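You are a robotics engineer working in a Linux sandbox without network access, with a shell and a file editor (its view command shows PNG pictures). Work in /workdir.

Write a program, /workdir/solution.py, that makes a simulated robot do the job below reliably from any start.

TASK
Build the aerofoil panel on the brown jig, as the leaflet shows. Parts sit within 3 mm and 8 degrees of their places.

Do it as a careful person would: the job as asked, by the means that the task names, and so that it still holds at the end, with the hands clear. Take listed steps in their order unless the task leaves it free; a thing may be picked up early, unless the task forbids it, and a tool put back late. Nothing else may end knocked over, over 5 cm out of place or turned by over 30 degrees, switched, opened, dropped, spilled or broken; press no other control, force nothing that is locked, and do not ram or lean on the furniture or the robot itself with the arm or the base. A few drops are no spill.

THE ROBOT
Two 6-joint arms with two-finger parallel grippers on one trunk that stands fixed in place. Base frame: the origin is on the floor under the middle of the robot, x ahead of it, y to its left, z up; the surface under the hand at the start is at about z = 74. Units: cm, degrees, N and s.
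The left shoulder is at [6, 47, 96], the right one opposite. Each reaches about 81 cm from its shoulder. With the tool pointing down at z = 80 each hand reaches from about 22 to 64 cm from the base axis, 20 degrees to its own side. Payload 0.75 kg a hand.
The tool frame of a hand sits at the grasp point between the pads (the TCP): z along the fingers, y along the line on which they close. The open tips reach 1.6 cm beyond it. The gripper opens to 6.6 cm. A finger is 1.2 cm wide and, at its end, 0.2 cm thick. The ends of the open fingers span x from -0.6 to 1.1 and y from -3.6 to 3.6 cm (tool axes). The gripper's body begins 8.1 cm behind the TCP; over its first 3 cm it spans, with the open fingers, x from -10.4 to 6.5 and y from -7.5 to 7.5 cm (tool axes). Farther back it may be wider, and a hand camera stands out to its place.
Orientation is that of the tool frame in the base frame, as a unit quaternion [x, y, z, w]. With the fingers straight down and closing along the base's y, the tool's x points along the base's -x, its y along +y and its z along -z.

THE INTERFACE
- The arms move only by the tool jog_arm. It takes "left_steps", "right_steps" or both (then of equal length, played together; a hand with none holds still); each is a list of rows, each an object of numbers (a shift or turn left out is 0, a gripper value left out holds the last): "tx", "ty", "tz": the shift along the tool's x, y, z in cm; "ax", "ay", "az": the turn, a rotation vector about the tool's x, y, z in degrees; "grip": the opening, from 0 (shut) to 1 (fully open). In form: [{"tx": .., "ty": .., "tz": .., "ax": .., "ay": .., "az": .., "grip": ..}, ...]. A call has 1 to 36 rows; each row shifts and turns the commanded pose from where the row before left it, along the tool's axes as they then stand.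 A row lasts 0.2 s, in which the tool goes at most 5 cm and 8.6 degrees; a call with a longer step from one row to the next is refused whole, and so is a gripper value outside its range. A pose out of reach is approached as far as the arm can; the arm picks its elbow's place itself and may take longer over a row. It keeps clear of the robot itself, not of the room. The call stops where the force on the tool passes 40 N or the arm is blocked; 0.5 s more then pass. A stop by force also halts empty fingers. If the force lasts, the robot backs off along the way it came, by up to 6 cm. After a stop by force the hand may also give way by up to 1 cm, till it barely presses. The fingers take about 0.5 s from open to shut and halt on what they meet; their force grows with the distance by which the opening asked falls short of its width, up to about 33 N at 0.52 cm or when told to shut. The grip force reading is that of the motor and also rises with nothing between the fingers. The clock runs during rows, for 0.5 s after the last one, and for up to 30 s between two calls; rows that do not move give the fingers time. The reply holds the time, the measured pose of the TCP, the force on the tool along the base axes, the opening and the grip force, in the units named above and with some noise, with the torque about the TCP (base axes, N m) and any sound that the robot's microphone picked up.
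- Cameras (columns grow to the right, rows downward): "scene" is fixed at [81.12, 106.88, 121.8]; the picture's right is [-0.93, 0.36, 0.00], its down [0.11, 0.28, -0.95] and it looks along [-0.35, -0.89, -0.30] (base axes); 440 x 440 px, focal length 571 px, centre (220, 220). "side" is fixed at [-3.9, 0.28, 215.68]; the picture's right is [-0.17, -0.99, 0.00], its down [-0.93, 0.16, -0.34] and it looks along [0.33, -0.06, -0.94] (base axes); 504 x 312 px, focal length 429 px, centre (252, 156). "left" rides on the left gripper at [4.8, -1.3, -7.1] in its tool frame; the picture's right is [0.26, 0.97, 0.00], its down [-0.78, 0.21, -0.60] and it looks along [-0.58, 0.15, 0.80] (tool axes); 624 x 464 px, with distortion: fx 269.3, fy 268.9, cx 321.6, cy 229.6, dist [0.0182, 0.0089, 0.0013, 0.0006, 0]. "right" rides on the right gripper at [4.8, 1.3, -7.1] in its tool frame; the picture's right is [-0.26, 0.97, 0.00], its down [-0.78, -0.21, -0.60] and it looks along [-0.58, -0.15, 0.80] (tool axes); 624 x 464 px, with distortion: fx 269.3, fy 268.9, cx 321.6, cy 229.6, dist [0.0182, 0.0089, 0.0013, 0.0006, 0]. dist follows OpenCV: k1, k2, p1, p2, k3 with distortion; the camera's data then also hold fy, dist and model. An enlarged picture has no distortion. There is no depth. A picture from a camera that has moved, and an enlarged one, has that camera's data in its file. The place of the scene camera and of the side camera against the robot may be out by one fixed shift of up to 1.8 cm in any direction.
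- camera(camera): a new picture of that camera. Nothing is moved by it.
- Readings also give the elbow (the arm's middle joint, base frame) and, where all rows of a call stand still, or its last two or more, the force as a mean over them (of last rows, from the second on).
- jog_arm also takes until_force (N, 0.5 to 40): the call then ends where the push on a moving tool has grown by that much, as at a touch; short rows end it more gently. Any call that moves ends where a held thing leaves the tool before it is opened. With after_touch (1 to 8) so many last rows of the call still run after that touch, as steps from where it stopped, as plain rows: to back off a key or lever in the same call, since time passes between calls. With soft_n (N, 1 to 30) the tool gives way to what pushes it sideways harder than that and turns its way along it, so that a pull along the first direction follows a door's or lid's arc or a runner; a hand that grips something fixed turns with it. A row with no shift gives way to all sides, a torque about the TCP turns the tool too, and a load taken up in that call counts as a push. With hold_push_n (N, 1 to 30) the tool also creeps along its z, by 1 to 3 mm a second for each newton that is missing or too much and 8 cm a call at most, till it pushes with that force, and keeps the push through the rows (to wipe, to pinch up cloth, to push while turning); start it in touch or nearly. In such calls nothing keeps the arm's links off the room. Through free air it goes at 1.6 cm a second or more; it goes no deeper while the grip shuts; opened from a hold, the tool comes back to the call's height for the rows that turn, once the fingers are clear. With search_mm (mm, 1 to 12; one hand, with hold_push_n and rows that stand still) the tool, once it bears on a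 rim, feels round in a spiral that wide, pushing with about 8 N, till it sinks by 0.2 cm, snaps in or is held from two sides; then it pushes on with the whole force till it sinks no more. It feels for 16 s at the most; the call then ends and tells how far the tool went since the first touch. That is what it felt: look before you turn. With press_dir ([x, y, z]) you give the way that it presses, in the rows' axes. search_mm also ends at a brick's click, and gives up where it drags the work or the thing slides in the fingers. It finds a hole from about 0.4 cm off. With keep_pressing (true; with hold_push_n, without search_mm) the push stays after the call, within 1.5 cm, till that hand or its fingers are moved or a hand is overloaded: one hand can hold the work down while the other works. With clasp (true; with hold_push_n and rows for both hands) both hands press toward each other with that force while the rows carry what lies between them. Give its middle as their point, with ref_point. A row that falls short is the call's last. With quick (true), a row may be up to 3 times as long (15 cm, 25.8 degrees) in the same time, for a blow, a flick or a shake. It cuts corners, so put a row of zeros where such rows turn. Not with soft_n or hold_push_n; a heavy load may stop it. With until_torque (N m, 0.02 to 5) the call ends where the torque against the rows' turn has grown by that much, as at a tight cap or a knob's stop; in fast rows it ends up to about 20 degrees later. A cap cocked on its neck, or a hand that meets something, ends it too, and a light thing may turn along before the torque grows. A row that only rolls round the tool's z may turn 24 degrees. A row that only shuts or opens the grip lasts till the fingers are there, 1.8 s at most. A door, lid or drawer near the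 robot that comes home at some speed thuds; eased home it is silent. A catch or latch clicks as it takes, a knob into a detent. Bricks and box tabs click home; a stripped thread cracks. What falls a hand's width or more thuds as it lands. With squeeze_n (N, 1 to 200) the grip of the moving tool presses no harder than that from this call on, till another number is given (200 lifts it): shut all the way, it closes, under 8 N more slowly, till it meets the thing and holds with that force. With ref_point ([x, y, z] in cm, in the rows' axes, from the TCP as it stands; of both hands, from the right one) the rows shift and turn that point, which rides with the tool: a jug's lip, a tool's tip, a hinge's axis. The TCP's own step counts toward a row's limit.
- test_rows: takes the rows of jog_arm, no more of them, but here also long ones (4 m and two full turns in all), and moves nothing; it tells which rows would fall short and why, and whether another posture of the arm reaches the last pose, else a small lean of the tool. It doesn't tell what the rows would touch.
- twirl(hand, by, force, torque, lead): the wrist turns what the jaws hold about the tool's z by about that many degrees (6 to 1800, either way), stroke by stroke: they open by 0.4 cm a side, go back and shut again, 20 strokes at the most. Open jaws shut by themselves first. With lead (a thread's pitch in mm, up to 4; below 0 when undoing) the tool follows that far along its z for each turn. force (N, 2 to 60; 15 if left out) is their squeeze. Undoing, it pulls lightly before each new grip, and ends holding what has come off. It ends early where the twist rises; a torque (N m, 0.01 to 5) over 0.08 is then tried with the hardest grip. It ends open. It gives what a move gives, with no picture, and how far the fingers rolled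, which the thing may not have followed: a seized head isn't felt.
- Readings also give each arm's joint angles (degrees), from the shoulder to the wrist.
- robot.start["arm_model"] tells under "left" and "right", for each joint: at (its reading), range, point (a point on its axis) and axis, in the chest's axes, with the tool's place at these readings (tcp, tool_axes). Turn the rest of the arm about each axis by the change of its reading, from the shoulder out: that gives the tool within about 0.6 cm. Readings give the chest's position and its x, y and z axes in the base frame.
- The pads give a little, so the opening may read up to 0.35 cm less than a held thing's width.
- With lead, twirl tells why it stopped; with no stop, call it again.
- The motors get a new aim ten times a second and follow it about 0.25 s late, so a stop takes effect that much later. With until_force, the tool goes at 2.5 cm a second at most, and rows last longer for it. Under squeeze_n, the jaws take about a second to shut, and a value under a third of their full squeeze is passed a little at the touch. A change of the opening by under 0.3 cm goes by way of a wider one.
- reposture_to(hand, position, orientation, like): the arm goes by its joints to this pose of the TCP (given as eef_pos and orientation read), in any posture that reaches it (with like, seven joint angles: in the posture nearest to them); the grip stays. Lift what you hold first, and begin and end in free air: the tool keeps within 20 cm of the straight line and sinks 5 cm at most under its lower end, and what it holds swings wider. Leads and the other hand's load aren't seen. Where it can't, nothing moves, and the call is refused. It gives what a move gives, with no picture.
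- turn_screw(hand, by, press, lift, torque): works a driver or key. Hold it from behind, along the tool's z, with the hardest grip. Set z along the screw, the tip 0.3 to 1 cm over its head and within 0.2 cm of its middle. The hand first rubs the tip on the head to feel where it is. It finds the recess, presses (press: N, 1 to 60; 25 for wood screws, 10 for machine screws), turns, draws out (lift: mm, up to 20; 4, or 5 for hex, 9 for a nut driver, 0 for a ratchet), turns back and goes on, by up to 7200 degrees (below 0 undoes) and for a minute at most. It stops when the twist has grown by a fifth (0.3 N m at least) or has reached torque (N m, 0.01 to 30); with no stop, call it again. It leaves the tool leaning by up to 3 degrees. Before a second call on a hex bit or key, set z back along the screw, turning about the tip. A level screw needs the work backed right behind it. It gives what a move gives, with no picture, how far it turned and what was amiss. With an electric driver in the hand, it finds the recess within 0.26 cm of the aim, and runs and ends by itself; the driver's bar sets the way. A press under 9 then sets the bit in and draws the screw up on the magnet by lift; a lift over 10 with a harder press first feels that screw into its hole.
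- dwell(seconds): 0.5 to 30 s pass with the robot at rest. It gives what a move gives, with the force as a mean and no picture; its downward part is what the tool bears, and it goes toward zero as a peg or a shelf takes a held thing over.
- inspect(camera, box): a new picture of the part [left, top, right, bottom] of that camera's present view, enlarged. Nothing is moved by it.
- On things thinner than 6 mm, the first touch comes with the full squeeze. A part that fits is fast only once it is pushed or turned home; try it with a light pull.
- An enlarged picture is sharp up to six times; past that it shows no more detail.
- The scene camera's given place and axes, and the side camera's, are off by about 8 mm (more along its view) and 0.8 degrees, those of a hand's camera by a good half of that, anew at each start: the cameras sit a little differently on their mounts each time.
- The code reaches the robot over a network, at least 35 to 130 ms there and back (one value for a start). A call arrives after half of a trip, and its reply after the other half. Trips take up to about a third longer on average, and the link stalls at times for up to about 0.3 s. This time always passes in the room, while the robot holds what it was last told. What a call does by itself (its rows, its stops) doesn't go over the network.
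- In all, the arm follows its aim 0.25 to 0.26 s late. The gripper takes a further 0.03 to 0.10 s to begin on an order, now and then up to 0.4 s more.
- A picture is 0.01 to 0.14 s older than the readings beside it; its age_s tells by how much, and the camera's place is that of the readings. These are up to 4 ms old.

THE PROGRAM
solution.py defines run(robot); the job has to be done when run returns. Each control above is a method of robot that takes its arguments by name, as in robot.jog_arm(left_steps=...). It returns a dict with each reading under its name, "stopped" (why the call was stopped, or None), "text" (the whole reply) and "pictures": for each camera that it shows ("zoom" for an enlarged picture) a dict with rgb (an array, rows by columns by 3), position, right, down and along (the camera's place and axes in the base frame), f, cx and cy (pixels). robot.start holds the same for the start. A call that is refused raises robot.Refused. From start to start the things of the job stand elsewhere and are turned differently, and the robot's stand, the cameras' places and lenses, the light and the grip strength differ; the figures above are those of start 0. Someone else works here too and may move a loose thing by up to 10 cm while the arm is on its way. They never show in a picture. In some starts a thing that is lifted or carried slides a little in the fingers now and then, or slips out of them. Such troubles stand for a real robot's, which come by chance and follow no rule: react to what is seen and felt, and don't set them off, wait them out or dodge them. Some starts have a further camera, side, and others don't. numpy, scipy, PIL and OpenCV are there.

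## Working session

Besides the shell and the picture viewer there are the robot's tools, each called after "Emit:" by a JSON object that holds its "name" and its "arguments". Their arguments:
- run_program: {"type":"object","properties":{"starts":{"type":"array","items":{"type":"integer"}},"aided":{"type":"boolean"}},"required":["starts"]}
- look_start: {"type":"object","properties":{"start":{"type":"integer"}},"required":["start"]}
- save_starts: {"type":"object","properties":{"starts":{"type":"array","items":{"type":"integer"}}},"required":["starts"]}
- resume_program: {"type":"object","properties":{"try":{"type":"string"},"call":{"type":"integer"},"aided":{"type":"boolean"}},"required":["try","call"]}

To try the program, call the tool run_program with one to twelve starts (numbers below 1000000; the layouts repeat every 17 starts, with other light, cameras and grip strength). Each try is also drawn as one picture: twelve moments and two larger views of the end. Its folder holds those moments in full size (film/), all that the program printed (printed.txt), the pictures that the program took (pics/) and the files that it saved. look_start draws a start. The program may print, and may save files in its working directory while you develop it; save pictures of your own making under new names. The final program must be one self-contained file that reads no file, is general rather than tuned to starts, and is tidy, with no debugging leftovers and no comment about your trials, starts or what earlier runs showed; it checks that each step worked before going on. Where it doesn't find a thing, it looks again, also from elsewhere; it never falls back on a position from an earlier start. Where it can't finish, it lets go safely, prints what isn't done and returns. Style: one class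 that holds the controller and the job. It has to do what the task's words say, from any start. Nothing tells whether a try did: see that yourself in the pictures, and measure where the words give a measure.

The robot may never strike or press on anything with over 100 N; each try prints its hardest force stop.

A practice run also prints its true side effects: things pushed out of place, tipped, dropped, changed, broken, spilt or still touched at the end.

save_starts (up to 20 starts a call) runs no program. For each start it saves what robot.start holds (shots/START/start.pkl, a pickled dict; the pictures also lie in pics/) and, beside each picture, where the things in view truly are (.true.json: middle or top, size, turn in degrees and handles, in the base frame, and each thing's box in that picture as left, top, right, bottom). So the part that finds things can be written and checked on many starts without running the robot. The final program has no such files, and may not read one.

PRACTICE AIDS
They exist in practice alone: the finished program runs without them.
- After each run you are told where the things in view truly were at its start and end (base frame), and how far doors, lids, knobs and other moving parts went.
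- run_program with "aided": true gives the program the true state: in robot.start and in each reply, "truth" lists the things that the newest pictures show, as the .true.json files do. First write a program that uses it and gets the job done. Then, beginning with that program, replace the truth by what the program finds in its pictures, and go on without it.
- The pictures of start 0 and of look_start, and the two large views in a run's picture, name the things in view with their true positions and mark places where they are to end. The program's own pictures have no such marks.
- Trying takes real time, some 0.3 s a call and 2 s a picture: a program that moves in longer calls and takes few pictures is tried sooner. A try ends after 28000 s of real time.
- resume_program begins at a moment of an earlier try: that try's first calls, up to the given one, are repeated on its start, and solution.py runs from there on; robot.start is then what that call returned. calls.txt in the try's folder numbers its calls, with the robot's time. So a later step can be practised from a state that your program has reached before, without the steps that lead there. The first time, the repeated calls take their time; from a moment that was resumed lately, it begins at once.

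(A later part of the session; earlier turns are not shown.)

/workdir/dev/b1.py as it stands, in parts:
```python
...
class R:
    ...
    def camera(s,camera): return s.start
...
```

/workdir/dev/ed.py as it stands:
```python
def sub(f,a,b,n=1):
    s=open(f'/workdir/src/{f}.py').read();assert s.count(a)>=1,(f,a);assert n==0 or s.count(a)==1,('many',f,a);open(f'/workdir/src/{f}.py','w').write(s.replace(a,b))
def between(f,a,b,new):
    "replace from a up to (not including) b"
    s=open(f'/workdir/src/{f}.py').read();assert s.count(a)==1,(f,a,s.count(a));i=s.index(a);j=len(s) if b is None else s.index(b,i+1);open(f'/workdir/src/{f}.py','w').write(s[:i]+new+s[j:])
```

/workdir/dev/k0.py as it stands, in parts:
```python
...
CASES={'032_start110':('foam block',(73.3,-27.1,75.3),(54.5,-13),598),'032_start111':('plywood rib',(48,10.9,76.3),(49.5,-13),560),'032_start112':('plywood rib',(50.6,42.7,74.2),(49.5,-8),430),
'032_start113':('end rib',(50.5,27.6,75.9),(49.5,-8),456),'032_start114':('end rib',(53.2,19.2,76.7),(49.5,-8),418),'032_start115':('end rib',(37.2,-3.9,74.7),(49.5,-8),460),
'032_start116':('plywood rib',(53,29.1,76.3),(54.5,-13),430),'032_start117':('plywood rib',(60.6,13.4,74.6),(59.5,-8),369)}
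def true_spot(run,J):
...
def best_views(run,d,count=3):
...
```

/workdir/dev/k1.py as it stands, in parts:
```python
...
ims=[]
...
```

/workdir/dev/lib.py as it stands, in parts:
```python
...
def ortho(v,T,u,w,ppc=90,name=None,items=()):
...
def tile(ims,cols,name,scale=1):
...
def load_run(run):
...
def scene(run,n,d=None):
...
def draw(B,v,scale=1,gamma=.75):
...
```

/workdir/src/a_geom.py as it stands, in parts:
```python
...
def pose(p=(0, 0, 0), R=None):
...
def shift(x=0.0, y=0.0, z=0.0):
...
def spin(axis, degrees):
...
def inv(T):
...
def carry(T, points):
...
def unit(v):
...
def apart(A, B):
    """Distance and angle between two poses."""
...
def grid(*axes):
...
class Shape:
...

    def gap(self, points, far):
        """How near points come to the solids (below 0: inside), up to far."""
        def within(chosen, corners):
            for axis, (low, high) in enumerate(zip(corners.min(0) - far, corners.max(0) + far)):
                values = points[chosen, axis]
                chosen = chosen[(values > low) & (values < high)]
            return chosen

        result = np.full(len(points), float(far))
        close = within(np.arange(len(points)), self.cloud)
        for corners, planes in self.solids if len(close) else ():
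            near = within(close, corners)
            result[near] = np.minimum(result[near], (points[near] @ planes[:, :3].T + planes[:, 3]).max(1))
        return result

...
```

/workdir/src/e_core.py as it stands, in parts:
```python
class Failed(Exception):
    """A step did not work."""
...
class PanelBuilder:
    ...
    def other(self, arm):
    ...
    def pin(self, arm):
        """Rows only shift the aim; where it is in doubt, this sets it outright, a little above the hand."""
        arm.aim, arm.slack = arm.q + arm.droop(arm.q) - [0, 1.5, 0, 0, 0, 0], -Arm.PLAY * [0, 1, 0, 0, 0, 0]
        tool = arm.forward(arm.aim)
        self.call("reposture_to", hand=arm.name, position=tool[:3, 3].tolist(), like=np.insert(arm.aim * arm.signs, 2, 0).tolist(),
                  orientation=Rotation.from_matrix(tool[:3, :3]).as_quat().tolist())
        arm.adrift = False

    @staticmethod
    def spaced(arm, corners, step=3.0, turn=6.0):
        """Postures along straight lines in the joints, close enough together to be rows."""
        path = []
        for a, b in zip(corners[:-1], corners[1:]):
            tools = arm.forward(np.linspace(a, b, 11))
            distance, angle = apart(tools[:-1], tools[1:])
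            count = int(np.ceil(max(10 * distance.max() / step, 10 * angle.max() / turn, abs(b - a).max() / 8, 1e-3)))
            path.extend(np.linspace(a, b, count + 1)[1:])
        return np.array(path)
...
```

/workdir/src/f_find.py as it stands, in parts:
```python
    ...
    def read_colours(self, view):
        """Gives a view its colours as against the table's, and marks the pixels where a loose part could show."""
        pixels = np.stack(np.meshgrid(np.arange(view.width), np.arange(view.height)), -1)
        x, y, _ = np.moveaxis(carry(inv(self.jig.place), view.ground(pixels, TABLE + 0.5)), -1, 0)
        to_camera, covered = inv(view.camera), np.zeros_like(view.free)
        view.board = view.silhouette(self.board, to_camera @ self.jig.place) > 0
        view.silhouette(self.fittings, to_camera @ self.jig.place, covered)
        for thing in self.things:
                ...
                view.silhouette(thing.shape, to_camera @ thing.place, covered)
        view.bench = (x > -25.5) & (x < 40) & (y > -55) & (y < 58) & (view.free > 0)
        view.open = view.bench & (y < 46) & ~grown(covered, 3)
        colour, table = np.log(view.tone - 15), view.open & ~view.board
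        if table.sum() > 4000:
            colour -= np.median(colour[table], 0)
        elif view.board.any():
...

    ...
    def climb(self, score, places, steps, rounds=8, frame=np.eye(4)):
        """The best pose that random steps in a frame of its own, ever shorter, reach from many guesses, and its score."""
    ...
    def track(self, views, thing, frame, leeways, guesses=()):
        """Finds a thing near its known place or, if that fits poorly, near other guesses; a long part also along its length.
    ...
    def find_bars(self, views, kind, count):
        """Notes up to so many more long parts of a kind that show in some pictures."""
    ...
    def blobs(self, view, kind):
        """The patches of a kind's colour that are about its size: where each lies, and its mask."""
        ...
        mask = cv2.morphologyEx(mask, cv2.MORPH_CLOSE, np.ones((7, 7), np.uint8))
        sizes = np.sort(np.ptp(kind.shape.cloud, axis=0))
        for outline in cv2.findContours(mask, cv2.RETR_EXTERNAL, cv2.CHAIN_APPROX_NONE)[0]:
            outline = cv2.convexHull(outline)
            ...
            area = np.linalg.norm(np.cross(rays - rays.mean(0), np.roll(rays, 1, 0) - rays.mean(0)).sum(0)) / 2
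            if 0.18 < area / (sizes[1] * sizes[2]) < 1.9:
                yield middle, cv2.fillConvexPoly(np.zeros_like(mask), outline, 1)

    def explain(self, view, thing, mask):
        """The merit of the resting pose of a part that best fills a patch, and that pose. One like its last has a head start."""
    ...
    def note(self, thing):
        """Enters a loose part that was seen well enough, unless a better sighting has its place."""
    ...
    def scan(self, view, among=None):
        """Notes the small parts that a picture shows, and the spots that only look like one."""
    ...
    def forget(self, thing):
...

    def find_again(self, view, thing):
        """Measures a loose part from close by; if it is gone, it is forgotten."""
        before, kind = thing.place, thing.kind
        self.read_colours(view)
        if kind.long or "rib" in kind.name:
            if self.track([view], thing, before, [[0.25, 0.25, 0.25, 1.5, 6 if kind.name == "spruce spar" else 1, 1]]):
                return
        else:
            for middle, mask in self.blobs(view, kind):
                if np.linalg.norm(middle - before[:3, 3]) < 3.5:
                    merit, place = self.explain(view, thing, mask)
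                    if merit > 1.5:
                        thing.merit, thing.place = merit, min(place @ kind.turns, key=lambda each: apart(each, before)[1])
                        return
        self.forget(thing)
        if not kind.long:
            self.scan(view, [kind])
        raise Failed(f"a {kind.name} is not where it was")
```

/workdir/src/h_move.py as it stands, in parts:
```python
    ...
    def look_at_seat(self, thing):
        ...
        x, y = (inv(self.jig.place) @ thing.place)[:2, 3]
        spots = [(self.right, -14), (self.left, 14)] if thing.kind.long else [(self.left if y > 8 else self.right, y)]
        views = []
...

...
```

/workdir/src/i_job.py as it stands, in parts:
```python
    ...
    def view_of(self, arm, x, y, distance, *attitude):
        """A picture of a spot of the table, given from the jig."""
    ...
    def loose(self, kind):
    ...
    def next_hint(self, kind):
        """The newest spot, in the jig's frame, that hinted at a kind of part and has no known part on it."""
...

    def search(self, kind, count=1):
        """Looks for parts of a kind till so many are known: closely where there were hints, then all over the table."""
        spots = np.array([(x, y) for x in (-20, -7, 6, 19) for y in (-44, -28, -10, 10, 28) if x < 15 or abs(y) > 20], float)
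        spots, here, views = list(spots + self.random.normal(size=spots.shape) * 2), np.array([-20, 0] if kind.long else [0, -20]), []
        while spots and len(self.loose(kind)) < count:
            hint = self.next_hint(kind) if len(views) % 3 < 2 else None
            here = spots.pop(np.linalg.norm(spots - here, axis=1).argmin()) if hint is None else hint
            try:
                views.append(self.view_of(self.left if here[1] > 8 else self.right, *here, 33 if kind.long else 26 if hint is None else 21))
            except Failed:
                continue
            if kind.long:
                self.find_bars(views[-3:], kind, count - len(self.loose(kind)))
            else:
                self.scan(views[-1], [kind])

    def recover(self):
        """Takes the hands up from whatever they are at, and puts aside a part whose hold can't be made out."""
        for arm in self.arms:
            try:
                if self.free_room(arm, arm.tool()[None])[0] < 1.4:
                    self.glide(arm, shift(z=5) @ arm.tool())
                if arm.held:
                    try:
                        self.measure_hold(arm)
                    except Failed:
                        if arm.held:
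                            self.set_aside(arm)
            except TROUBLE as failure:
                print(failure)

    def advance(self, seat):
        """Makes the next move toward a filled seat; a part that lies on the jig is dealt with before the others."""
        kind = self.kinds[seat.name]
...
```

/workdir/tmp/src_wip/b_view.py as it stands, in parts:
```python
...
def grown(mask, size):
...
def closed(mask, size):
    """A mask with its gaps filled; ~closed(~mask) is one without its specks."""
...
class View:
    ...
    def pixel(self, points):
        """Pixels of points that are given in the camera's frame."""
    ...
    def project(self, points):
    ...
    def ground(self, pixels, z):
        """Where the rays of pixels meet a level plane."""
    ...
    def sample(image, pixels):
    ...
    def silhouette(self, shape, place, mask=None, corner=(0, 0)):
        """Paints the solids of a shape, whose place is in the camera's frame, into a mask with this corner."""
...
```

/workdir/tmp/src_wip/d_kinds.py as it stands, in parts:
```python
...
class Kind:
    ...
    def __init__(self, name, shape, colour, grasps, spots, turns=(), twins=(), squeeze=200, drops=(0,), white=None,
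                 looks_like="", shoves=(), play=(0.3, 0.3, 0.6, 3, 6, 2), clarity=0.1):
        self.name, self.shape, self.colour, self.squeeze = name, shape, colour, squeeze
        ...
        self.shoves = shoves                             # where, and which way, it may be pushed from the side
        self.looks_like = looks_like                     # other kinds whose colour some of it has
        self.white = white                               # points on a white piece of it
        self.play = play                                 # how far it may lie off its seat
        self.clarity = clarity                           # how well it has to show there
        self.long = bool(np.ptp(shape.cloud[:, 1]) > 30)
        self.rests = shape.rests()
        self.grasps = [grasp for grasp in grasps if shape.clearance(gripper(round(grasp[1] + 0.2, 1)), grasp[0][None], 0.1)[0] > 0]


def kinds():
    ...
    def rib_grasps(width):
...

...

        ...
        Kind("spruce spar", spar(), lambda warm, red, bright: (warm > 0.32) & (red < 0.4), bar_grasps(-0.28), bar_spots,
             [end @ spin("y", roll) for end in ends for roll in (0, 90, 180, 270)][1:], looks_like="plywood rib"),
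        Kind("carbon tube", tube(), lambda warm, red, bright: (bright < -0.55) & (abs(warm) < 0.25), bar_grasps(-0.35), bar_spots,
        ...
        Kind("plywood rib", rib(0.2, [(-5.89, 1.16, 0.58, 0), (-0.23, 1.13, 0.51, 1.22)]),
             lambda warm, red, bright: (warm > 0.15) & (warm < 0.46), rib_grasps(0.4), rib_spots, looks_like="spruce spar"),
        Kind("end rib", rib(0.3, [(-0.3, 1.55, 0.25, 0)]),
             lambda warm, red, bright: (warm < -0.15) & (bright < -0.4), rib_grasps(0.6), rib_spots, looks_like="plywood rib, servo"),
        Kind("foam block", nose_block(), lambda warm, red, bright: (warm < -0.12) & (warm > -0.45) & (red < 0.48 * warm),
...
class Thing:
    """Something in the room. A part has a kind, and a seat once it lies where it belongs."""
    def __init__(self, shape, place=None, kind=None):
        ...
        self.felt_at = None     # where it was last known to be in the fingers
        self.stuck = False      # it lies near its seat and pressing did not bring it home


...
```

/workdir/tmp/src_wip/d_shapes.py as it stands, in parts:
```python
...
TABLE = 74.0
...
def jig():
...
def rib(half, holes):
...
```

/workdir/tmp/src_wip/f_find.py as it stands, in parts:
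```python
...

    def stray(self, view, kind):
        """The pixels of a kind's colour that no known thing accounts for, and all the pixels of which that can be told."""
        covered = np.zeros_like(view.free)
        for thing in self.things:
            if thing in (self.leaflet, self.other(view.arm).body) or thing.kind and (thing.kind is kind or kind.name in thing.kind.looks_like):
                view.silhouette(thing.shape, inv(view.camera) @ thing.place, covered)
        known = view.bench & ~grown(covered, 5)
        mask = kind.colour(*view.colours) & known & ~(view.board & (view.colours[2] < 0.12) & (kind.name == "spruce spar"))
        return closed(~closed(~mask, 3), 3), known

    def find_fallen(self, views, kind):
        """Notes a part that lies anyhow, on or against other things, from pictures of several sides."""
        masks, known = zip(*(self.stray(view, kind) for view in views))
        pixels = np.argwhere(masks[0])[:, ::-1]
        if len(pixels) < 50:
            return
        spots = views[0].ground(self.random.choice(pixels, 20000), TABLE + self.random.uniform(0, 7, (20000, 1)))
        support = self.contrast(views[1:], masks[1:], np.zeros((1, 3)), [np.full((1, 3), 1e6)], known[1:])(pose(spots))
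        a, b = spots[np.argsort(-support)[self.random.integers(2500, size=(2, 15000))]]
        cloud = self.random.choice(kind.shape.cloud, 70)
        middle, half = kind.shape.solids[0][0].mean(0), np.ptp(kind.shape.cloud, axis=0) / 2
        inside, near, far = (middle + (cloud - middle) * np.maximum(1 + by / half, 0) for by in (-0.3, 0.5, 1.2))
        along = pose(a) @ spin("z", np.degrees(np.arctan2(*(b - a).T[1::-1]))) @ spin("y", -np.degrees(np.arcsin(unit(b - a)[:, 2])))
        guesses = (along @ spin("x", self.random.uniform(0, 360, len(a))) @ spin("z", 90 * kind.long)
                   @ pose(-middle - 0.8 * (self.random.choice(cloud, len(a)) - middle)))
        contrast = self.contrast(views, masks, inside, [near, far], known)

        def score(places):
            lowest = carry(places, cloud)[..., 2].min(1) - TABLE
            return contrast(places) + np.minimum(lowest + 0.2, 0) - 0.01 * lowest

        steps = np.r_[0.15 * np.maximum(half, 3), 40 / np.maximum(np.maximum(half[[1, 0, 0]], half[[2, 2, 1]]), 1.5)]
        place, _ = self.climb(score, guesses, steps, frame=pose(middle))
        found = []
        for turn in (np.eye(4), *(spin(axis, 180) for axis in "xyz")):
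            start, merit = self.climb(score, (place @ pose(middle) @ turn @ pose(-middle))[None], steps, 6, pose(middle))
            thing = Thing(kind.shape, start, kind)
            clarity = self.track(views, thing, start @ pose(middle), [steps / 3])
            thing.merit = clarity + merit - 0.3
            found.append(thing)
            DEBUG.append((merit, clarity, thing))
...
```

```bash
cd /workdir; python - <<'P'
import glob,re
import numpy as np
n=0
for r in sorted(glob.glob('runs/03[017]_*')+glob.glob('runs/02[5-9]_*')):
    try: L=[l.rstrip() for l in open(r+'/trace.txt')]
    except: continue
    step='';last=None;op=''
    for l in L:
        if '===' in l: step=l.split('===')[1][:14]
        m=re.search(r'(PICK|INSERT|HAND_OVER|PUT_DOWN)',l)
        if m: op=m.group(1);first=True
        if ' grip ' in l: last=None
        if 'track' in l and 'ok' in l:
            v=re.findall(r'\[([^\]]*)\]',l);d=np.array([float(x) for x in (v[1]+' '+v[2]).split()])
            if last is not None and op!='PICK' and first:
                n+=1
                if np.linalg.norm((d-last)[:3])>.3 or abs((d-last)[4])>3: print(r[5:],step,op,l.split()[0],(d-last).round(2))
            last=d;first=False
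print(n)
P
```

```text
026_start2  15 tray 0.0 HAND_OVER 657 [-0.62  0.02  0.69 -0.3  -1.7   0.4 ]
026_start3  2 plywood rib HAND_OVER 153 [-0.03 -0.01  0.03 -0.2  -4.4   0.4 ]
026_start3  9 foam block  INSERT 451 [-0.02  0.    0.19  0.1   3.8  -0.2 ]
026_start3  10 foam block INSERT 572 [-0.02  0.    0.41 -0.1   0.5   0.  ]
026_start3  10 foam block PUT_DOWN 680 [0.   0.   0.14 0.3  3.6  0.1 ]
026_start3  10 foam block INSERT 830 [-0.03  0.    0.06 -0.2   8.    0.1 ]
026_start4  0 spruce spar INSERT 71 [ 0.31 -0.02  0.17 -0.1   0.    0.  ]
026_start4  0 spruce spar INSERT 76 [-0.29 -0.02 -0.45  0.5   1.5  -0.1 ]
026_start4  17 spruce spa INSERT 701 [ 0.07 -0.01  0.53  0.   -0.4   0.1 ]
027_start10  0 spruce spar INSERT 73 [-0.39  0.01 -0.03  0.5  -0.3   0.1 ]
027_start11  0 spruce spar HAND_OVER 71 [-0.31  0.02  1.12  0.    1.1   0.1 ]
027_start11  0 spruce spar INSERT 181 [1.31 0.   0.11 0.   1.6  0.  ]
027_start11  0 spruce spar INSERT 207 [ 0.65  0.01  0.03 -0.1   3.8   0.2 ]
027_start11  0 spruce spar INSERT 457 [ 0.55 -0.02  0.08 -0.3   4.9   1.2 ]
027_start11  0 spruce spar INSERT 462 [-0.51  0.01  0.02 -0.1   1.3   0.  ]
027_start11  0 spruce spar INSERT 674 [ 0.11 -0.02  0.16 -0.1  -6.7   0.1 ]
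027_start11  0 spruce spar INSERT 833 [ 0.94 -0.01  0.21  0.6   2.8  -0.3 ]
027_start11  0 spruce spar INSERT 838 [-0.64 -0.01 -0.11  0.   -6.6  -0.1 ]
027_start12  1 end rib -16 HAND_OVER 104 [-0.1   0.01  0.09  0.   -4.2   0.7 ]
027_start12  17 spruce spa INSERT 701 [-0.48  0.    0.04 -0.4   2.4   0.4 ]
027_start12  17 spruce spa INSERT 706 [-0.13  0.02 -0.14  0.3  -4.8   0.1 ]
027_start12  17 spruce spa INSERT 711 [-0.37 -0.03  0.1   0.3   0.   -0.1 ]
027_start12  17 spruce spa INSERT 716 [ 0.35 -0.01  0.05 -0.2   0.4   0.  ]
027_start12  17 spruce spa HAND_OVER 718 [ 0.63  0.   -0.15  0.1  -0.1  -0.1 ]
027_start5  14 foam block INSERT 575 [ 0.17  0.01  0.05  0.4  -3.7   0.1 ]
027_start6  3 plywood rib INSERT 221 [ 0.11  0.    0.39 -0.2   0.4  -0.2 ]
027_start6  14 foam block PUT_DOWN 565 [-0.02  0.    0.19 -0.2   4.8  -0.1 ]
027_start6  18 carbon tub INSERT 718 [ 0.83  0.02 -0.12 -0.    1.7   0.2 ]
027_start6  18 carbon tub INSERT 723 [ 0.22  0.01  0.04  0.   -3.9  -0.2 ]
027_start6  18 carbon tub HAND_OVER 725 [-1.07  0.    0.25  0.    0.4  -0.1 ]
027_start6  18 carbon tub HAND_OVER 740 [ 0.02 -0.01  0.   -0.    3.3  -0.5 ]
027_start8  0 spruce spar HAND_OVER 71 [-0.    0.04  0.4   0.3  -1.    0.1 ]
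027_start9  0 spruce spar INSERT 86 [ 0.32  0.01 -0.09 -0.1   0.4   0.  ]
027_start9  17 spruce spa INSERT 731 [-0.18  0.    0.43  0.1  -1.5  -0.1 ]
027_start9  18 carbon tub INSERT 767 [-0.98 -0.01  1.03 -0.2  -1.3  -0.1 ]
027_start9  18 carbon tub HAND_OVER 774 [ 0.79  0.   -0.01  0.1   1.4   0.1 ]
027_start9  18 carbon tub HAND_OVER 797 [-0.1  -0.01 -0.03  0.    9.3  -0.6 ]
027_start9  18 carbon tub HAND_OVER 799 [-7.80e-01  1.00e-02 -2.70e-01  1.00e-01 -3.98e+01  1.10e+00]
027_start9  18 carbon tub HAND_OVER 801 [ 0.84  0.    0.29 -0.4  23.5   0.5 ]
027_start9  18 carbon tub HAND_OVER 806 [-0.37  0.   -0.35  0.4  26.2  -1.3 ]
027_start9  18 carbon tub HAND_OVER 808 [  0.41   0.     0.34  -0.2  -20.5    0.3 ]
028_start11  4 plywood rib INSERT 286 [-0.32  0.01  0.21  0.   -0.1   0.  ]
028_start11  14 foam block PUT_DOWN 761 [-0.21  0.03  0.38  0.6  -0.2   0.5 ]
028_start11  14 foam block PUT_DOWN 763 [ 0.4   0.   -0.31  0.    0.5  -0.1 ]
028_start11  14 foam block INSERT 782 [ 0.15  0.    0.05  0.7  -3.3   0.5 ]
028_start12  1 end rib -16 HAND_OVER 131 [-0.11  0.02  0.14  0.3  -3.7   0.6 ]
028_start12  2 plywood rib HAND_OVER 178 [-0.02  0.01  0.11 -0.7  -3.7   0.3 ]
028_start12  8 end rib 16. INSERT 404 [-0.04  0.02  0.49  0.2  -0.7   0.3 ]
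028_start12  8 end rib 16. INSERT 409 [ 0.08 -0.01 -0.6  -0.1  -4.5   0.2 ]
028_start12  11 foam block INSERT 509 [-0.11  0.    0.17  0.5   4.2  -0.3 ]
028_start12  12 foam block INSERT 538 [-0.07  0.01  0.1   0.4   5.2  -0.1 ]
028_start3  1 end rib -16 HAND_OVER 125 [ 0.03 -0.01  0.05 -0.2  -5.7  -0.1 ]
028_start3  4 plywood rib HAND_OVER 260 [-0.09  0.    0.06  0.   -4.1   0.1 ]
028_start3  4 plywood rib INSERT 277 [ 0.14 -0.01  0.43  0.6  -2.1  -0.1 ]
028_start6  8 end rib 16. INSERT 394 [-0.1   0.03  0.53  0.3   1.6  -0.4 ]
028_start6  14 foam block INSERT 626 [ 1.20e-01 -0.00e+00 -1.00e-02  2.00e-01 -2.94e+01  0.00e+00]
028_start6  15 tray 0.0 INSERT 691 [-0.01  0.02  0.31  0.1   0.5   0.1 ]
028_start8  17 spruce spa INSERT 753 [-0.17 -0.02  0.81  0.   -0.9  -0.1 ]
028_start9  1 end rib -16 HAND_OVER 130 [ 0.05 -0.01 -0.04  0.   -3.8   0.  ]
029_start100  0 spruce spar INSERT 74 [ 0.09 -0.02 -0.12  0.3   5.5  -0.3 ]
029_start104  0 spruce spar INSERT 73 [-3.71  0.01 -2.27 -0.1   0.3   0.  ]
029_start104  0 spruce spar HAND_OVER 75 [ 3.71 -0.    2.26  0.1   0.3   0.  ]
029_start104  0 spruce spar INSERT 81 [ 0.64  0.07  0.35 -0.2   0.1  -0.1 ]
029_start104  0 spruce spar HAND_OVER 83 [ 2.96  0.01  1.82  0.3  -0.5   0.1 ]
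029_start104  0 spruce spar INSERT 89 [ 3.06  0.1   1.78 -0.2   0.7   0.  ]
031_start100  5 plywood rib HAND_OVER 304 [ 0.01  0.    0.06  0.   -3.1  -0.1 ]
031_start100  14 foam block PUT_DOWN 647 [-0.09  0.01  0.09  0.3  -3.7  -0.3 ]
031_start102  1 end rib -16 HAND_OVER 102 [ 0.04 -0.02 -0.14  0.9  -3.9   0.  ]
031_start102  4 plywood rib INSERT 247 [-0.37  0.    0.31  0.1   0.6   0.1 ]
031_start102  4 plywood rib INSERT 250 [ 0.3   0.   -0.33 -0.1  -0.7  -0.1 ]
031_start102  16 servo 0.0 PUT_DOWN 718 [-0.05  0.01  0.07 -0.1   7.9   0.  ]
031_start103  0 spruce spar INSERT 74 [ 9.43  0.01  0.03  0.4  -0.1   0.2 ]
031_start103  0 spruce spar INSERT 78 [-4.63 -0.01  0.02  0.1   0.5   0.  ]
031_start104  0 spruce spar INSERT 72 [-3.28 -0.02 -1.97 -0.3   0.4  -0.2 ]
031_start104  0 spruce spar HAND_OVER 74 [ 3.28  0.02  1.97  0.4  -0.9   0.2 ]
031_start104  0 spruce spar INSERT 80 [ 3.18 -0.02  1.85 -0.2   0.8  -0.1 ]
031_start107  18 carbon tub INSERT 789 [-0.66 -0.01  0.19  0.    0.2   0.  ]
031_start107  18 carbon tub INSERT 793 [ 1.33  0.   -0.2   0.    0.7   0.2 ]
031_start107  18 carbon tub INSERT 797 [-0.66  0.01  0.14  0.    1.1   0.  ]
031_start11  17 spruce spa HAND_OVER 709 [ 5.97  0.17 -0.54  1.4  -4.9  -0.1 ]
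031_start11  17 spruce spa INSERT 715 [-5.21 -0.31 -4.3  -2.   -4.1   0.1 ]
037_start1006  0 spruce spar INSERT 70 [ 1.1   0.   -0.05  0.3   0.2   0.1 ]
037_start1006  0 spruce spar HAND_OVER 73 [-1.1  0.   0.1 -0.1 -0.8 -0.1]
037_start1006  1 end rib -16 INSERT 140 [ 0.01  0.    0.04 -0.2  -3.1   0.2 ]
037_start1006  5 plywood rib HAND_OVER 303 [-0.02  0.    0.03  0.3  -3.9  -0.2 ]
037_start1006  17 spruce spa INSERT 759 [ 0.59  0.03  0.06 -0.1   0.3   0.1 ]
037_start1006  17 spruce spa INSERT 763 [-1.18 -0.02 -0.17  0.   -0.4   0.1 ]
037_start1006  17 spruce spa INSERT 767 [ 0.58  0.01  0.14  0.   -0.1   0.  ]
037_start1006  19 pitot bloc INSERT 843 [ 0.03  0.03  0.48  0.8   0.1  -0.3 ]
037_start1024  2 plywood rib INSERT 164 [ 0.   -0.02  0.14 -0.1  -4.7  -0.7 ]
037_start1024  18 carbon tub HAND_OVER 742 [-1.57  0.02  0.33  0.    0.6  -0.3 ]
037_start1024  18 carbon tub INSERT 748 [1.28 0.08 0.31 0.   0.4  0.  ]
037_start1028  3 plywood rib HAND_OVER 200 [ 0.26  0.01 -0.31 -0.1   9.3   0.1 ]
037_start1028  14 foam block INSERT 632 [-0.03  0.    0.13  0.2   3.2   0.2 ]
037_start1033  4 plywood rib INSERT 260 [-0.16 -0.03  0.46  0.    1.2  -0.2 ]
037_start1033  4 plywood rib INSERT 263 [ 0.35  0.   -0.64  0.   -1.7   0.  ]
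037_start1033  19 pitot bloc INSERT 807 [-0.13  0.03  0.03  0.5   3.9  -0.1 ]
037_start1039  0 spruce spar INSERT 69 [ 1.04  0.01  0.48 -0.1   0.4  -0.1 ]
037_start1039  0 spruce spar INSERT 73 [-2.19  0.   -1.15 -0.1  -0.4   0.  ]
037_start1039  0 spruce spar INSERT 77 [ 1.22  0.    0.71  0.2  -0.    0.  ]
037_start1039  4 plywood rib HAND_OVER 264 [ 0.01  0.01  0.14  0.   -4.9  -0.  ]
037_start1039  5 plywood rib INSERT 323 [-0.04  0.    0.08  0.2  -3.1  -0.1 ]
037_start1047  0 spruce spar INSERT 70 [-0.43  0.02 -0.13  0.4   0.7  -0.1 ]
037_start1047  0 spruce spar HAND_OVER 73 [ 0.45  0.    0.38 -0.1  -1.3   0.  ]
037_start1047  13 foam block INSERT 579 [ 0.19  0.    0.06  0.4  -4.1   0.2 ]
037_start1048  10 foam block INSERT 449 [-0.03  0.    0.18  0.5   3.1  -0.2 ]
037_start1048  17 spruce spa INSERT 683 [ 0.46  0.01 -0.03  0.5  -0.5   0.  ]
037_start1048  17 spruce spa INSERT 687 [-0.53 -0.01 -0.02 -0.7   1.1  -0.  ]
037_start1050  17 spruce spa INSERT 736 [ 0.08 -0.04  0.79 -0.6   0.7   0.1 ]
037_start1054  1 end rib -16 INSERT 128 [-0.07 -0.03  0.32 -0.9  -2.9  -1.1 ]
037_start1054  3 plywood rib INSERT 219 [-0.2   0.04  0.47  0.1   1.1  -0.3 ]
037_start1054  14 foam block PUT_DOWN 579 [ 0.15  0.   -0.29  0.   -0.3  -0.2 ]
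037_start1054  14 foam block PUT_DOWN 581 [-0.2   0.01  0.48  0.    0.4   0.  ]
037_start209  0 spruce spar INSERT 83 [ 0.3  -0.    0.04  0.6   0.9   0.1 ]
1354
```

```bash
cd /workdir/dev; python - <<'P'
from ed import *
sub('a_geom','''    def gap(self, points, far):''','''    def surface(self, count, random):
        """Points that are spread evenly over the faces, and the normals there."""
        a, b, c = np.moveaxis(self.triangles, 1, 0)
        normals = np.cross(b - a, c - a)
        areas = np.linalg.norm(normals, axis=1).cumsum()
        chosen = np.searchsorted(areas, (np.arange(count) + 0.5) / count * areas[-1])
        return np.einsum("nk,nkd->nd", random.dirichlet([1, 1, 1], count), self.triangles[chosen]), unit(normals[chosen])

    def gap(self, points, far):''')
sub('f_find','''    @staticmethod
    def lying(''','''    def stray(self, view, kind):
        """For each pixel how much it speaks for (up to 1) or against (down to -1) an unknown part of a kind."""
        screened, alike = np.zeros_like(view.free), np.zeros_like(view.free)
        for thing in self.things:
            if thing.kind or thing in (self.leaflet, self.other(view.arm).body):
                same = not thing.kind or thing.kind is kind or kind.name in thing.kind.looks_like
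                view.silhouette(thing.shape, inv(view.camera) @ thing.place, alike if same else screened)
        known = view.bench & ~grown(alike, 5)
        mask = kind.colour(*view.colours) & known & ~(view.board & (view.colours[2] < 0.12) & (kind.name == "spruce spar"))
        return np.where(closed(~closed(~mask, 3), 3), 1, np.where(known & (screened == 0), -1, -0.1)).astype(np.float32)

    def find_fallen(self, views, kind):
        """Notes a part that lies anyhow, on or against other things, from pictures of several sides."""
        signs = [self.stray(view, kind) for view in views]
        points, normals = kind.shape.surface(200, self.random)
        middle, half = points.mean(0), np.ptp(kind.shape.cloud, axis=0) / 2
        rays = [(view, np.argwhere(sign > 0)[:, ::-1]) for view, sign in zip(views, signs)]
        spots = np.concatenate([view.ground(self.random.choice(pixels, 8000), TABLE + self.random.uniform(0, 8, (8000, 1)))
                                for view, pixels in rays if len(pixels)])
        support = sum(view.sample(sign, view.project(spots)) for view, sign in zip(views, signs))
        a, b = spots[np.argsort(-support)[self.random.integers(2000, size=(2, 12000))]]
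        along = pose(a) @ spin("z", np.degrees(np.arctan2(*(b - a).T[1::-1]))) @ spin("y", -np.degrees(np.arcsin(unit(b - a)[:, 2])))
        guesses = (along @ spin("x", self.random.uniform(0, 360, len(a))) @ spin("z", 90 * kind.long)
                   @ pose(-middle - 0.8 * (self.random.choice(points, len(a)) - middle)))

        def score(places, blur):
            total = 0
            for view, sign in zip(views, signs):
                seen_at = inv(view.camera) @ places
                seen = carry(seen_at, points)
                facing = abs((normals @ np.swapaxes(seen_at[:, :3, :3], 1, 2) * unit(seen)).sum(2))
                total += 2 * (facing * view.sample(cv2.GaussianBlur(sign, (0, 0), blur), view.pixel(seen))).mean(1) / len(views)
            return total + np.minimum(carry(places, points)[..., 2].min(1) - TABLE + 0.2, 0) / 2

        steps = np.r_[0.12 * np.maximum(half, 3), 35 / np.maximum(np.maximum(half[[1, 0, 0]], half[[2, 2, 1]]), 1.5)]
        place, _ = self.climb(lambda places: score(places, 3), guesses, steps, 5, pose(middle))
        found = []
        for flip, roll in zip(*grid((0, 180), range(0, 360, 45))):
            turn = spin("y" if kind.long else "x", roll) @ spin("z", flip)
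            start, merit = self.climb(lambda places: score(places, 1), (place @ pose(middle) @ turn @ pose(-middle))[None], steps, 6, pose(middle))
            found.append((merit, Thing(kind.shape, start, kind)))
        found = sorted(found, key=lambda each: -each[0])[:5]
        for merit, thing in found:
            clarity = self.track(views, thing, thing.place @ pose(middle), [steps / 3])
            thing.merit = clarity + 0.5 * merit
            DEBUG.append((merit, clarity, thing))
        self.note(max((thing for _, thing in found), key=lambda thing: thing.merit))

    @staticmethod
    def lying(''')
P
python k1.py
```

```text
032_start110 4.0s 0.78 0.96 | 0.78 0.00 | 0.78 0.95 | 0.78 1.61 | 0.78 1.64  [0.1 0.1 0. ] True
032_start111 4.2s 0.42 1.57 | 0.42 1.57 | 0.41 1.55 | 0.41 1.54 | 0.41 1.53  [ 0.1 -0.   0. ] True
032_start113 4.2s 0.87 1.51 | 0.87 1.51 | 0.87 1.50 | 0.87 1.40 | 0.86 1.23  [ 0.  -0.   0.1] True
032_start114 4.0s 0.05 1.03 | 0.05 1.06 | 0.03 0.92 | 0.03 0.90 | 0.03 0.89  [-0.6 -0.   0.2] False
032_start115 4.2s 0.55 1.30 | 0.55 1.26 | 0.55 1.27 | 0.54 1.19 | 0.53 1.19  [ 0.  -0.1  0.2] True
032_start116 4.2s 0.61 1.34 | 0.60 1.33 | 0.59 0.86 | 0.58 0.95 | 0.58 0.87  [-0.   0.1 -0.2] True
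032_start117 4.3s 0.55 1.59 | 0.54 1.60 | 0.54 1.60 | 0.53 1.75 | 0.51 0.97  [ 0.1 -0.1  0.1] True
```

View /workdir/tmp/m.png

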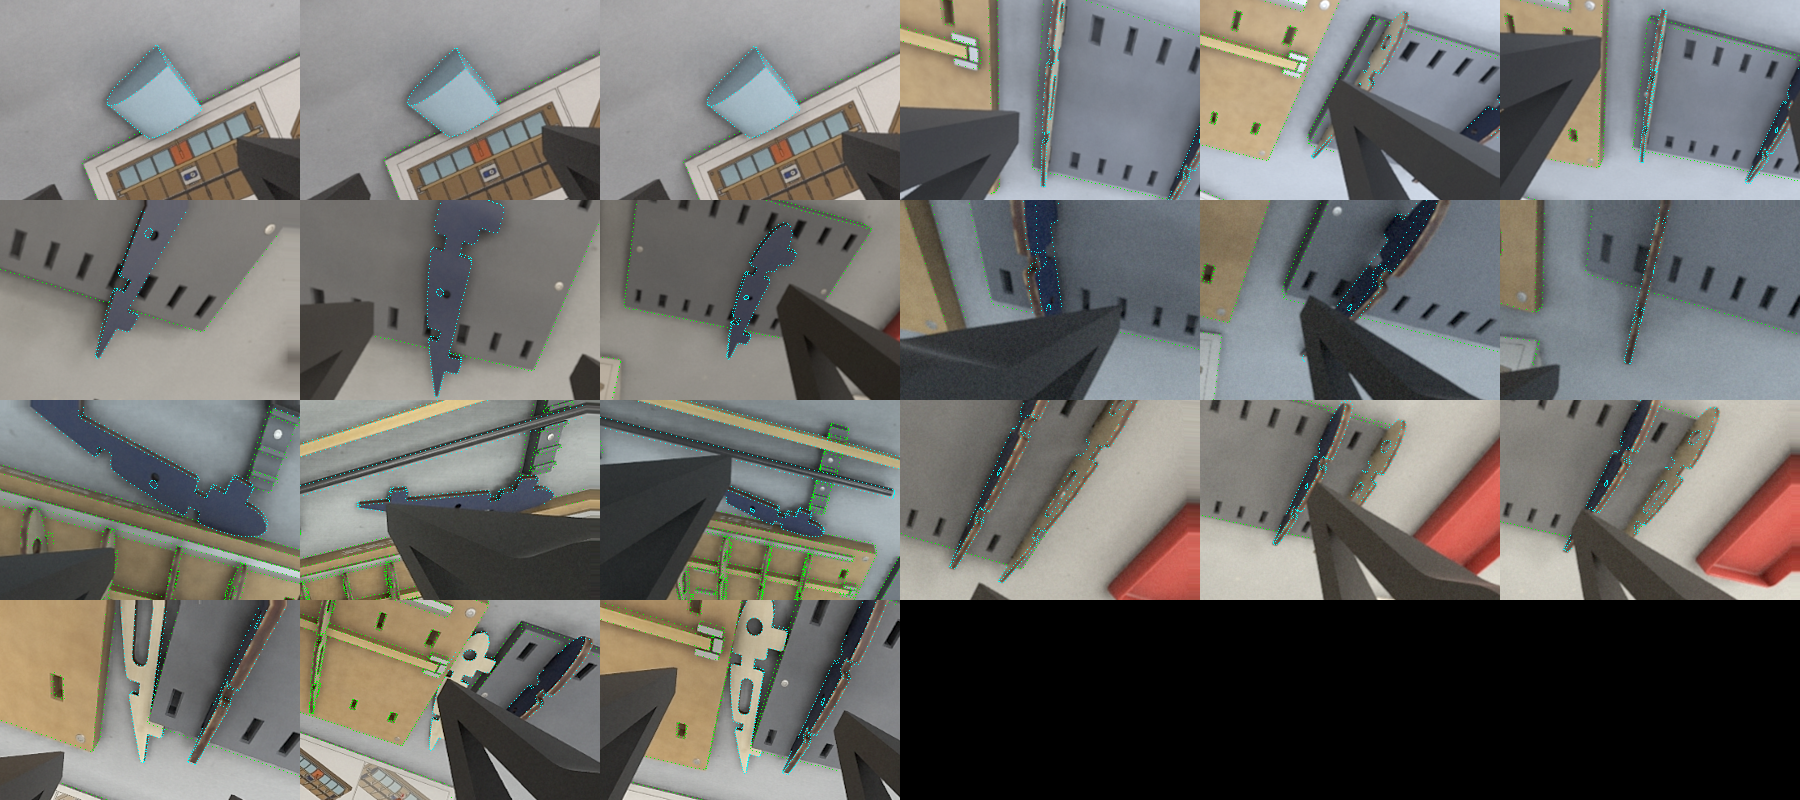

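```bash
cd /workdir/dev; cat > k2.py <<'P'
from k0 import *
import lib
ims=[]
for run in ['032_start113','032_start114','032_start111']:
    d=load_run(run);ns=best_views(run,d);vs=[]
    for n in ns:
        B,v=scene(run,n,d);kind=B.kinds[CASES[run][0]];P=true_spot(run,B.jig.place)
        B.things=[t for t in B.things if not(t.kind is kind and np.linalg.norm(t.place[:3,3]-P)<3)];B.read_colours(v);vs.append(v)
    if '113' in run:
        lib.DEBUG=[];B.find_fallen(vs,kind);t=B.things[-1]
        s=np.sign((inv(t.place)@vs[1].camera)[1,3]);im=ortho(vs[1],t.place@shift(y=.3*s),(-2.5,2.5),(-.5,3),80);ims.append(im[:280,:400]);continue
    for v in vs:
        im=draw(B,v);s=B.stray(v,kind);im[s>0]=(255,0,0);im[(s<0)&(s>-.5)]//=2;u=v.project(P).astype(int);l,t=np.clip(u-(200,140),0,(624-400,464-280));ims+=[im[t:t+280,l:l+400]]
    v=vs[2 if '114' in run else 0];u=v.project(P+[0,0,1.2]).astype(int)
    for c in v.colours: print(run,c[u[1],u[0]-12:u[0]+13].round(1))
tile(ims,4,'../tmp/m.png')
P
python k2.py
```

```text
032_start114 [-0.  -0.1 -0.1 -0.  -0.  -0.   0.1  0.2  0.3  0.4  0.4  0.4  0.3  0.3  0.4  0.4  0.4  0.3  0.1  0.1 -0.  -0.1 -0.  -0.  -0. ]
032_start114 [-0.  -0.1 -0.1 -0.  -0.  -0.   0.1  0.1  0.2  0.3  0.3  0.3  0.3  0.3  0.3  0.3  0.2  0.2  0.1  0.  -0.  -0.  -0.   0.  -0. ]
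032_start114 [-1.4 -1.4 -1.3 -1.2 -1.3 -1.3 -1.3 -1.  -0.8 -0.8 -0.8 -0.9 -1.  -1.  -0.9 -0.9 -0.7 -0.6 -0.6 -0.6 -0.6 -0.6 -0.6 -0.6 -0.6]
032_start111 [-0.  -0.  -0.  -0.  -0.  -0.  -0.   0.   0.1  0.2  0.3  0.4  0.4  0.3  0.3  0.3  0.3  0.3  0.2  0.2  0.1  0.  -0.  -0.  -0. ]
032_start111 [-0.   0.   0.   0.   0.   0.   0.   0.   0.1  0.2  0.2  0.2  0.2  0.1  0.1  0.1  0.1  0.1  0.1  0.1  0.   0.   0.   0.   0. ]
032_start111 [-0.7 -0.7 -0.8 -0.8 -0.8 -0.9 -0.9 -0.9 -0.9 -1.  -1.  -1.  -0.9 -0.6 -0.3 -0.3 -0.6 -0.6 -0.4 -0.5 -0.8 -0.9 -0.8 -0.8 -0.7]
```

View /workdir/tmp/m.png

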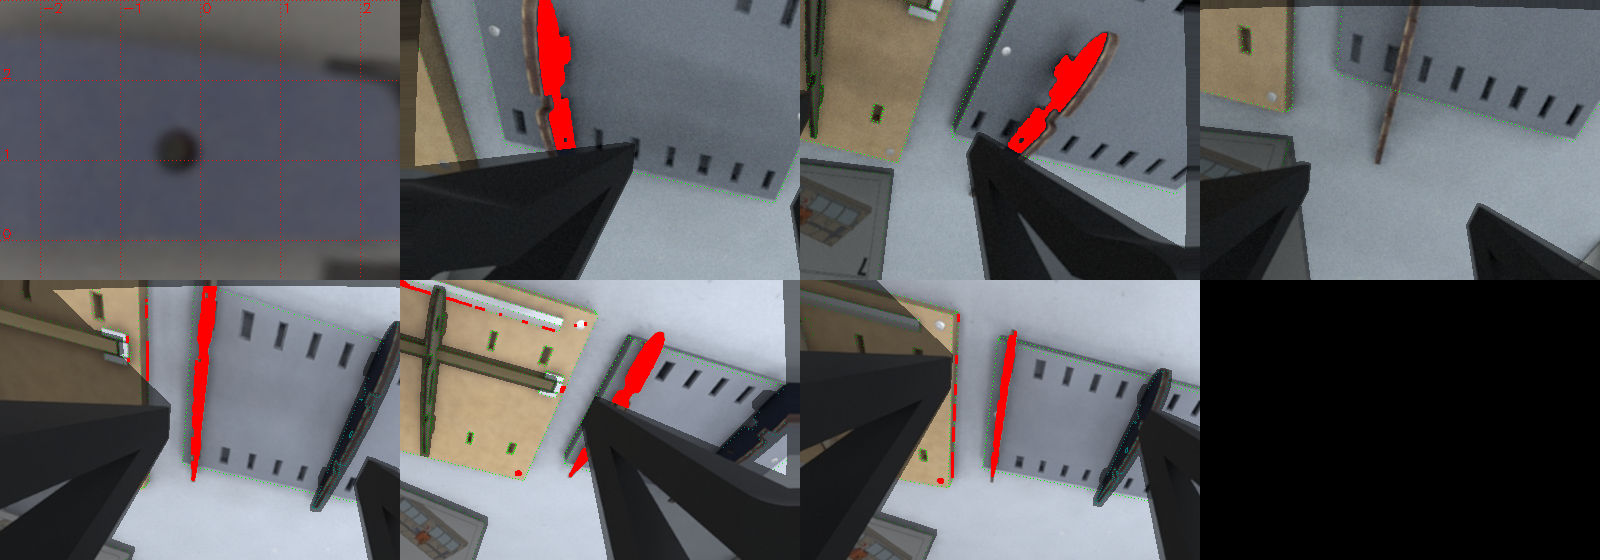

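```bash
cd /workdir/dev; python - <<'P'
from ed import *
sub('d_kinds','rib(0.3, [(-0.3, 1.55, 0.25, 0)])','rib(0.3, [(-0.27, 1.13, 0.28, 0)])')
sub('d_kinds','''(warm < -0.15) & (bright < -0.4), rib_grasps(0.6), rib_spots, looks_like="plywood rib, servo"),''',
 '''((warm < -0.15) | (abs(warm - 0.3) < 0.15)) & (bright < -0.4), rib_grasps(0.6), rib_spots),''')
sub('d_kinds',', looks_like="spruce spar")',')')
sub('d_kinds',', looks_like="plywood rib")',')')
sub('d_kinds','''looks_like="", shoves''','shoves')
sub('d_kinds','''        self.looks_like = looks_like                     # other kinds whose colour some of it has
''','')
sub('d_kinds','''        self.long = bool(np.ptp(shape.cloud[:, 1]) > 30)
''','''        self.sizes = np.sort(np.ptp(shape.cloud, axis=0))
        self.long, self.slender = bool(self.sizes[2] > 30), bool(self.sizes[2] > 10)
''')
sub('d_kinds','''        self.stuck = False ''','''        self.askew = False      # it was found fallen, and need not lie on a level face
        self.stuck = False ''')
sub('f_find','''        view.bench = (x > -25.5) & (x < 40) & (y > -55) & (y < 58) & (view.free > 0)
        view.open = view.bench & (y < 46) & ~grown(covered, 3)''','''        view.bench = (x > -25.5) & (x < 40) & (y > -55) & (y < 46) & (view.free > 0)
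        view.open = view.bench & ~grown(covered, 3)''')
between('f_find','    def stray(self','    def find_fallen','''    def stray(self, view, kind):
        """For each pixel whether it speaks for an unknown part of a kind (1), against one (-1), or hardly at all."""
        covered = np.zeros_like(view.free)
        for thing in self.things:
            if thing.kind or thing in (self.leaflet, self.other(view.arm).body):
                view.silhouette(thing.shape, inv(view.camera) @ thing.place, covered)
        warm, _, bright = view.colours
        known, bare = view.bench & ~grown(covered, 5), grown(view.board, 5) & (abs(warm - 0.55) < 0.25) & (bright < 0.12)
        mask = kind.colour(*view.colours) & known & ~(bare & kind.long)
        return np.where(closed(~closed(~mask, 3), 3), 1, np.where(known, -1, -0.1)).astype(np.float32)

    def stray_spot(self, view, kind):
        """Where the largest patch lies that may be a part of a kind, if it is large enough."""
        mask = ~closed(self.stray(view, kind) < 1, 5)
        labels = cv2.connectedComponents(grown(mask, 15).astype(np.uint8))[1] * mask
        if mask.any():
            pixels = np.argwhere(labels == np.bincount(labels[mask]).argmax())[:, ::-1]
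            spot = view.ground(pixels.mean(0), TABLE + 2)
            distance = np.linalg.norm(spot - view.camera[:3, 3])
            if len(pixels) * (distance / view.f) ** 2 > 0.1 * kind.sizes[1] * kind.sizes[2] and distance < 40:
                return spot
        return None

''')
sub('f_find','''        sizes = np.sort(np.ptp(kind.shape.cloud, axis=0))
''','')
sub('f_find','area / (sizes[1] * sizes[2])','area / (kind.sizes[1] * kind.sizes[2])')
sub('f_find','''            thing.merit = clarity + 0.5 * merit
''','''            thing.merit, thing.askew = clarity + 0.5 * merit, True
''')
between('f_find','    def find_again(self',None,'''    def find_again(self, view, thing):
        """Measures a loose part from close by, by its colour or else by its edges; if it is gone, it is forgotten."""
        before, kind = thing.place, thing.kind
        self.read_colours(view)
        by_edges = kind.slender or thing.askew
        for middle, mask in () if by_edges else self.blobs(view, kind):
            if np.linalg.norm(middle - before[:3, 3]) < 3.5:
                merit, place = self.explain(view, thing, mask)
                if merit > 1.5:
                    thing.merit, thing.place = merit, min(place @ kind.turns, key=lambda each: apart(each, before)[1])
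                    return
        leeway = [0.25, 0.25, 0.25, 1.5, 6 if kind.name == "spruce spar" else 1, 1]
        if self.track([view], thing, before, [leeway]) <= (0 if by_edges else 1.7):
            self.forget(thing)
            if not kind.slender:
                self.scan(view, [kind])
            raise Failed(f"a {kind.name} is not where it was")
''')
between('i_job','    def search(self','    def recover','''    def search(self, kind, count=1):
        """Looks for parts of a kind till so many are known: closely where there were hints, then all over the table."""
        spots = np.array([(x, y) for x in (-20, -7, 6, 19) for y in (-44, -28, -10, 10, 28) if x < 15 or abs(y) > 20], float)
        spots, here = list(spots + self.random.normal(size=spots.shape) * 2), np.array([-20, 0] if kind.long else [0, -20])
        views, examined = [], []
        while spots and len(self.loose(kind)) < count:
            hint = self.next_hint(kind) if len(views) % 3 < 2 else None
            here = spots.pop(np.linalg.norm(spots - here, axis=1).argmin()) if hint is None else hint
            try:
                views.append(self.view_of(self.nearer(here), *here, 33 if kind.long else 26 if hint is None else 21))
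                if kind.long:
                    self.find_bars(views[-3:], kind, count - len(self.loose(kind)))
                elif not kind.slender:
                    self.scan(views[-1], [kind])
                spot = self.stray_spot(views[-1], kind) if len(self.loose(kind)) < count and self.failures else None
                if spot is not None and all(np.linalg.norm(spot - other) > 4 for other in examined):
                    examined.append(spot)
                    self.examine(spot, kind)
            except Failed:
                continue

    def nearer(self, spot):
        """The arm for a spot that is given from the jig."""
        return self.left if spot[1] > 8 else self.right

    def examine(self, spot, kind):
        """Looks at a spot from above and from two sides for a part that has fallen there."""
        here = carry(inv(self.jig.place), spot)[:2]
        views = [self.view_of(self.nearer(here), *here, 20 + kind.sizes[2] / 2, toward, lean, toward)
                 for lean, toward in ((0, 0), (30, -70), (30, 70))]
        self.find_fallen(views, kind)

''')
sub('h_move','[(self.left if y > 8 else self.right, y)]','[(self.nearer((x, y)), y)]')
P
sed -i 's/^    def find_fallen(self, views, kind):/    def find_fallen(self, views, kind):/' ../src/f_find.py
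cat > k3.py <<'P'
from k0 import *
for run in CASES:
    d=load_run(run);k,p,j,n0=CASES[run];o=[]
    for n,s in sorted(d['scenes'].items()):
        if n0<n<n0+70 and s['hold'] is None:
            B,v=scene(run,n,d);kind=B.kinds[k];P=true_spot(run,B.jig.place)
            B.things=[t for t in B.things if not(t.kind is kind and np.linalg.norm(t.place[:3,3]-P)<3)];B.read_colours(v);sp=B.stray_spot(v,kind)
            o.append('.' if sp is None else f'{np.linalg.norm((sp-P)[:2]):.0f}' if np.linalg.norm((sp-P)[:2])<9 else f'X{n}{carry(inv(B.jig.place),sp)[:2].round().astype(int)}')
    print(run,k,*o)
P
python k3.py; python k1.py
```

```text
032_start110 foam block . 2 1 1 1 1 1 1
032_start111 plywood rib . . . . . . . X576[-10   0] 6 3 3 2 . . X592[13  6] X594[23 20] 3 . 2 2 4 . 2 . . . . . . . . .
032_start112 plywood rib . . . . . . . . . . . . . . . . . . . . . . . . . . . . . . . .
032_start113 end rib 2 3 3 3 1 . 4 5 . . . . . . . . . . . . 2 . . . . . . . . . . .
032_start114 end rib 4 . . 4 . . 4 4 . . . . . . . . . . . . . . . . . . . . . . . .
032_start115 end rib 1 2 5 1 2 . 1 1 . 1 1 2 1 2 . 1 1 . 1 1 . 1 1 . 1 1 . 1 2 .
032_start116 plywood rib . . X435[-10  -3] . . . . . . 0 5 2 X457[ 15 -10] . . . . 0 5 0 . . 3 X483[13  4] . . . . . X495[-10  -4] X497[ 17 -10] .
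032_start117 plywood rib 6 4 2 3 2 1 0 1 1 3 5 2 1 1 0 2 4 2 3 3 1 1 4 4 4 7 5 4 6 4 4 2 3
032_start110 3.6s 0.78 0.96 | 0.78 0.00 | 0.78 0.95 | 0.78 1.61 | 0.78 1.64  [0.1 0.1 0. ] True
032_start111 4.0s 0.42 1.57 | 0.42 1.57 | 0.41 1.55 | 0.41 1.54 | 0.41 1.53  [ 0.1 -0.   0. ] True
032_start113 4.1s 0.90 1.69 | 0.90 1.69 | 0.90 1.71 | 0.89 1.69 | 0.89 1.70  [ 0. -0.  0.] True
032_start114 4.0s 0.35 1.35 | 0.35 1.35 | 0.35 1.36 | 0.33 1.34 | 0.32 0.00  [ 0.1 -0.   0.1] True
032_start115 4.1s 0.69 1.41 | 0.69 1.37 | 0.69 1.42 | 0.65 1.37 | 0.57 0.00  [ 0.  -0.1  0.2] True
032_start116 4.0s 0.61 1.27 | 0.61 1.28 | 0.58 0.89 | 0.58 0.00 | 0.57 0.80  [-0.   0.1 -0.3] True
032_start117 4.0s 0.55 1.59 | 0.54 1.60 | 0.54 1.60 | 0.53 1.75 | 0.51 0.97  [ 0.1 -0.1  0.1] True
```

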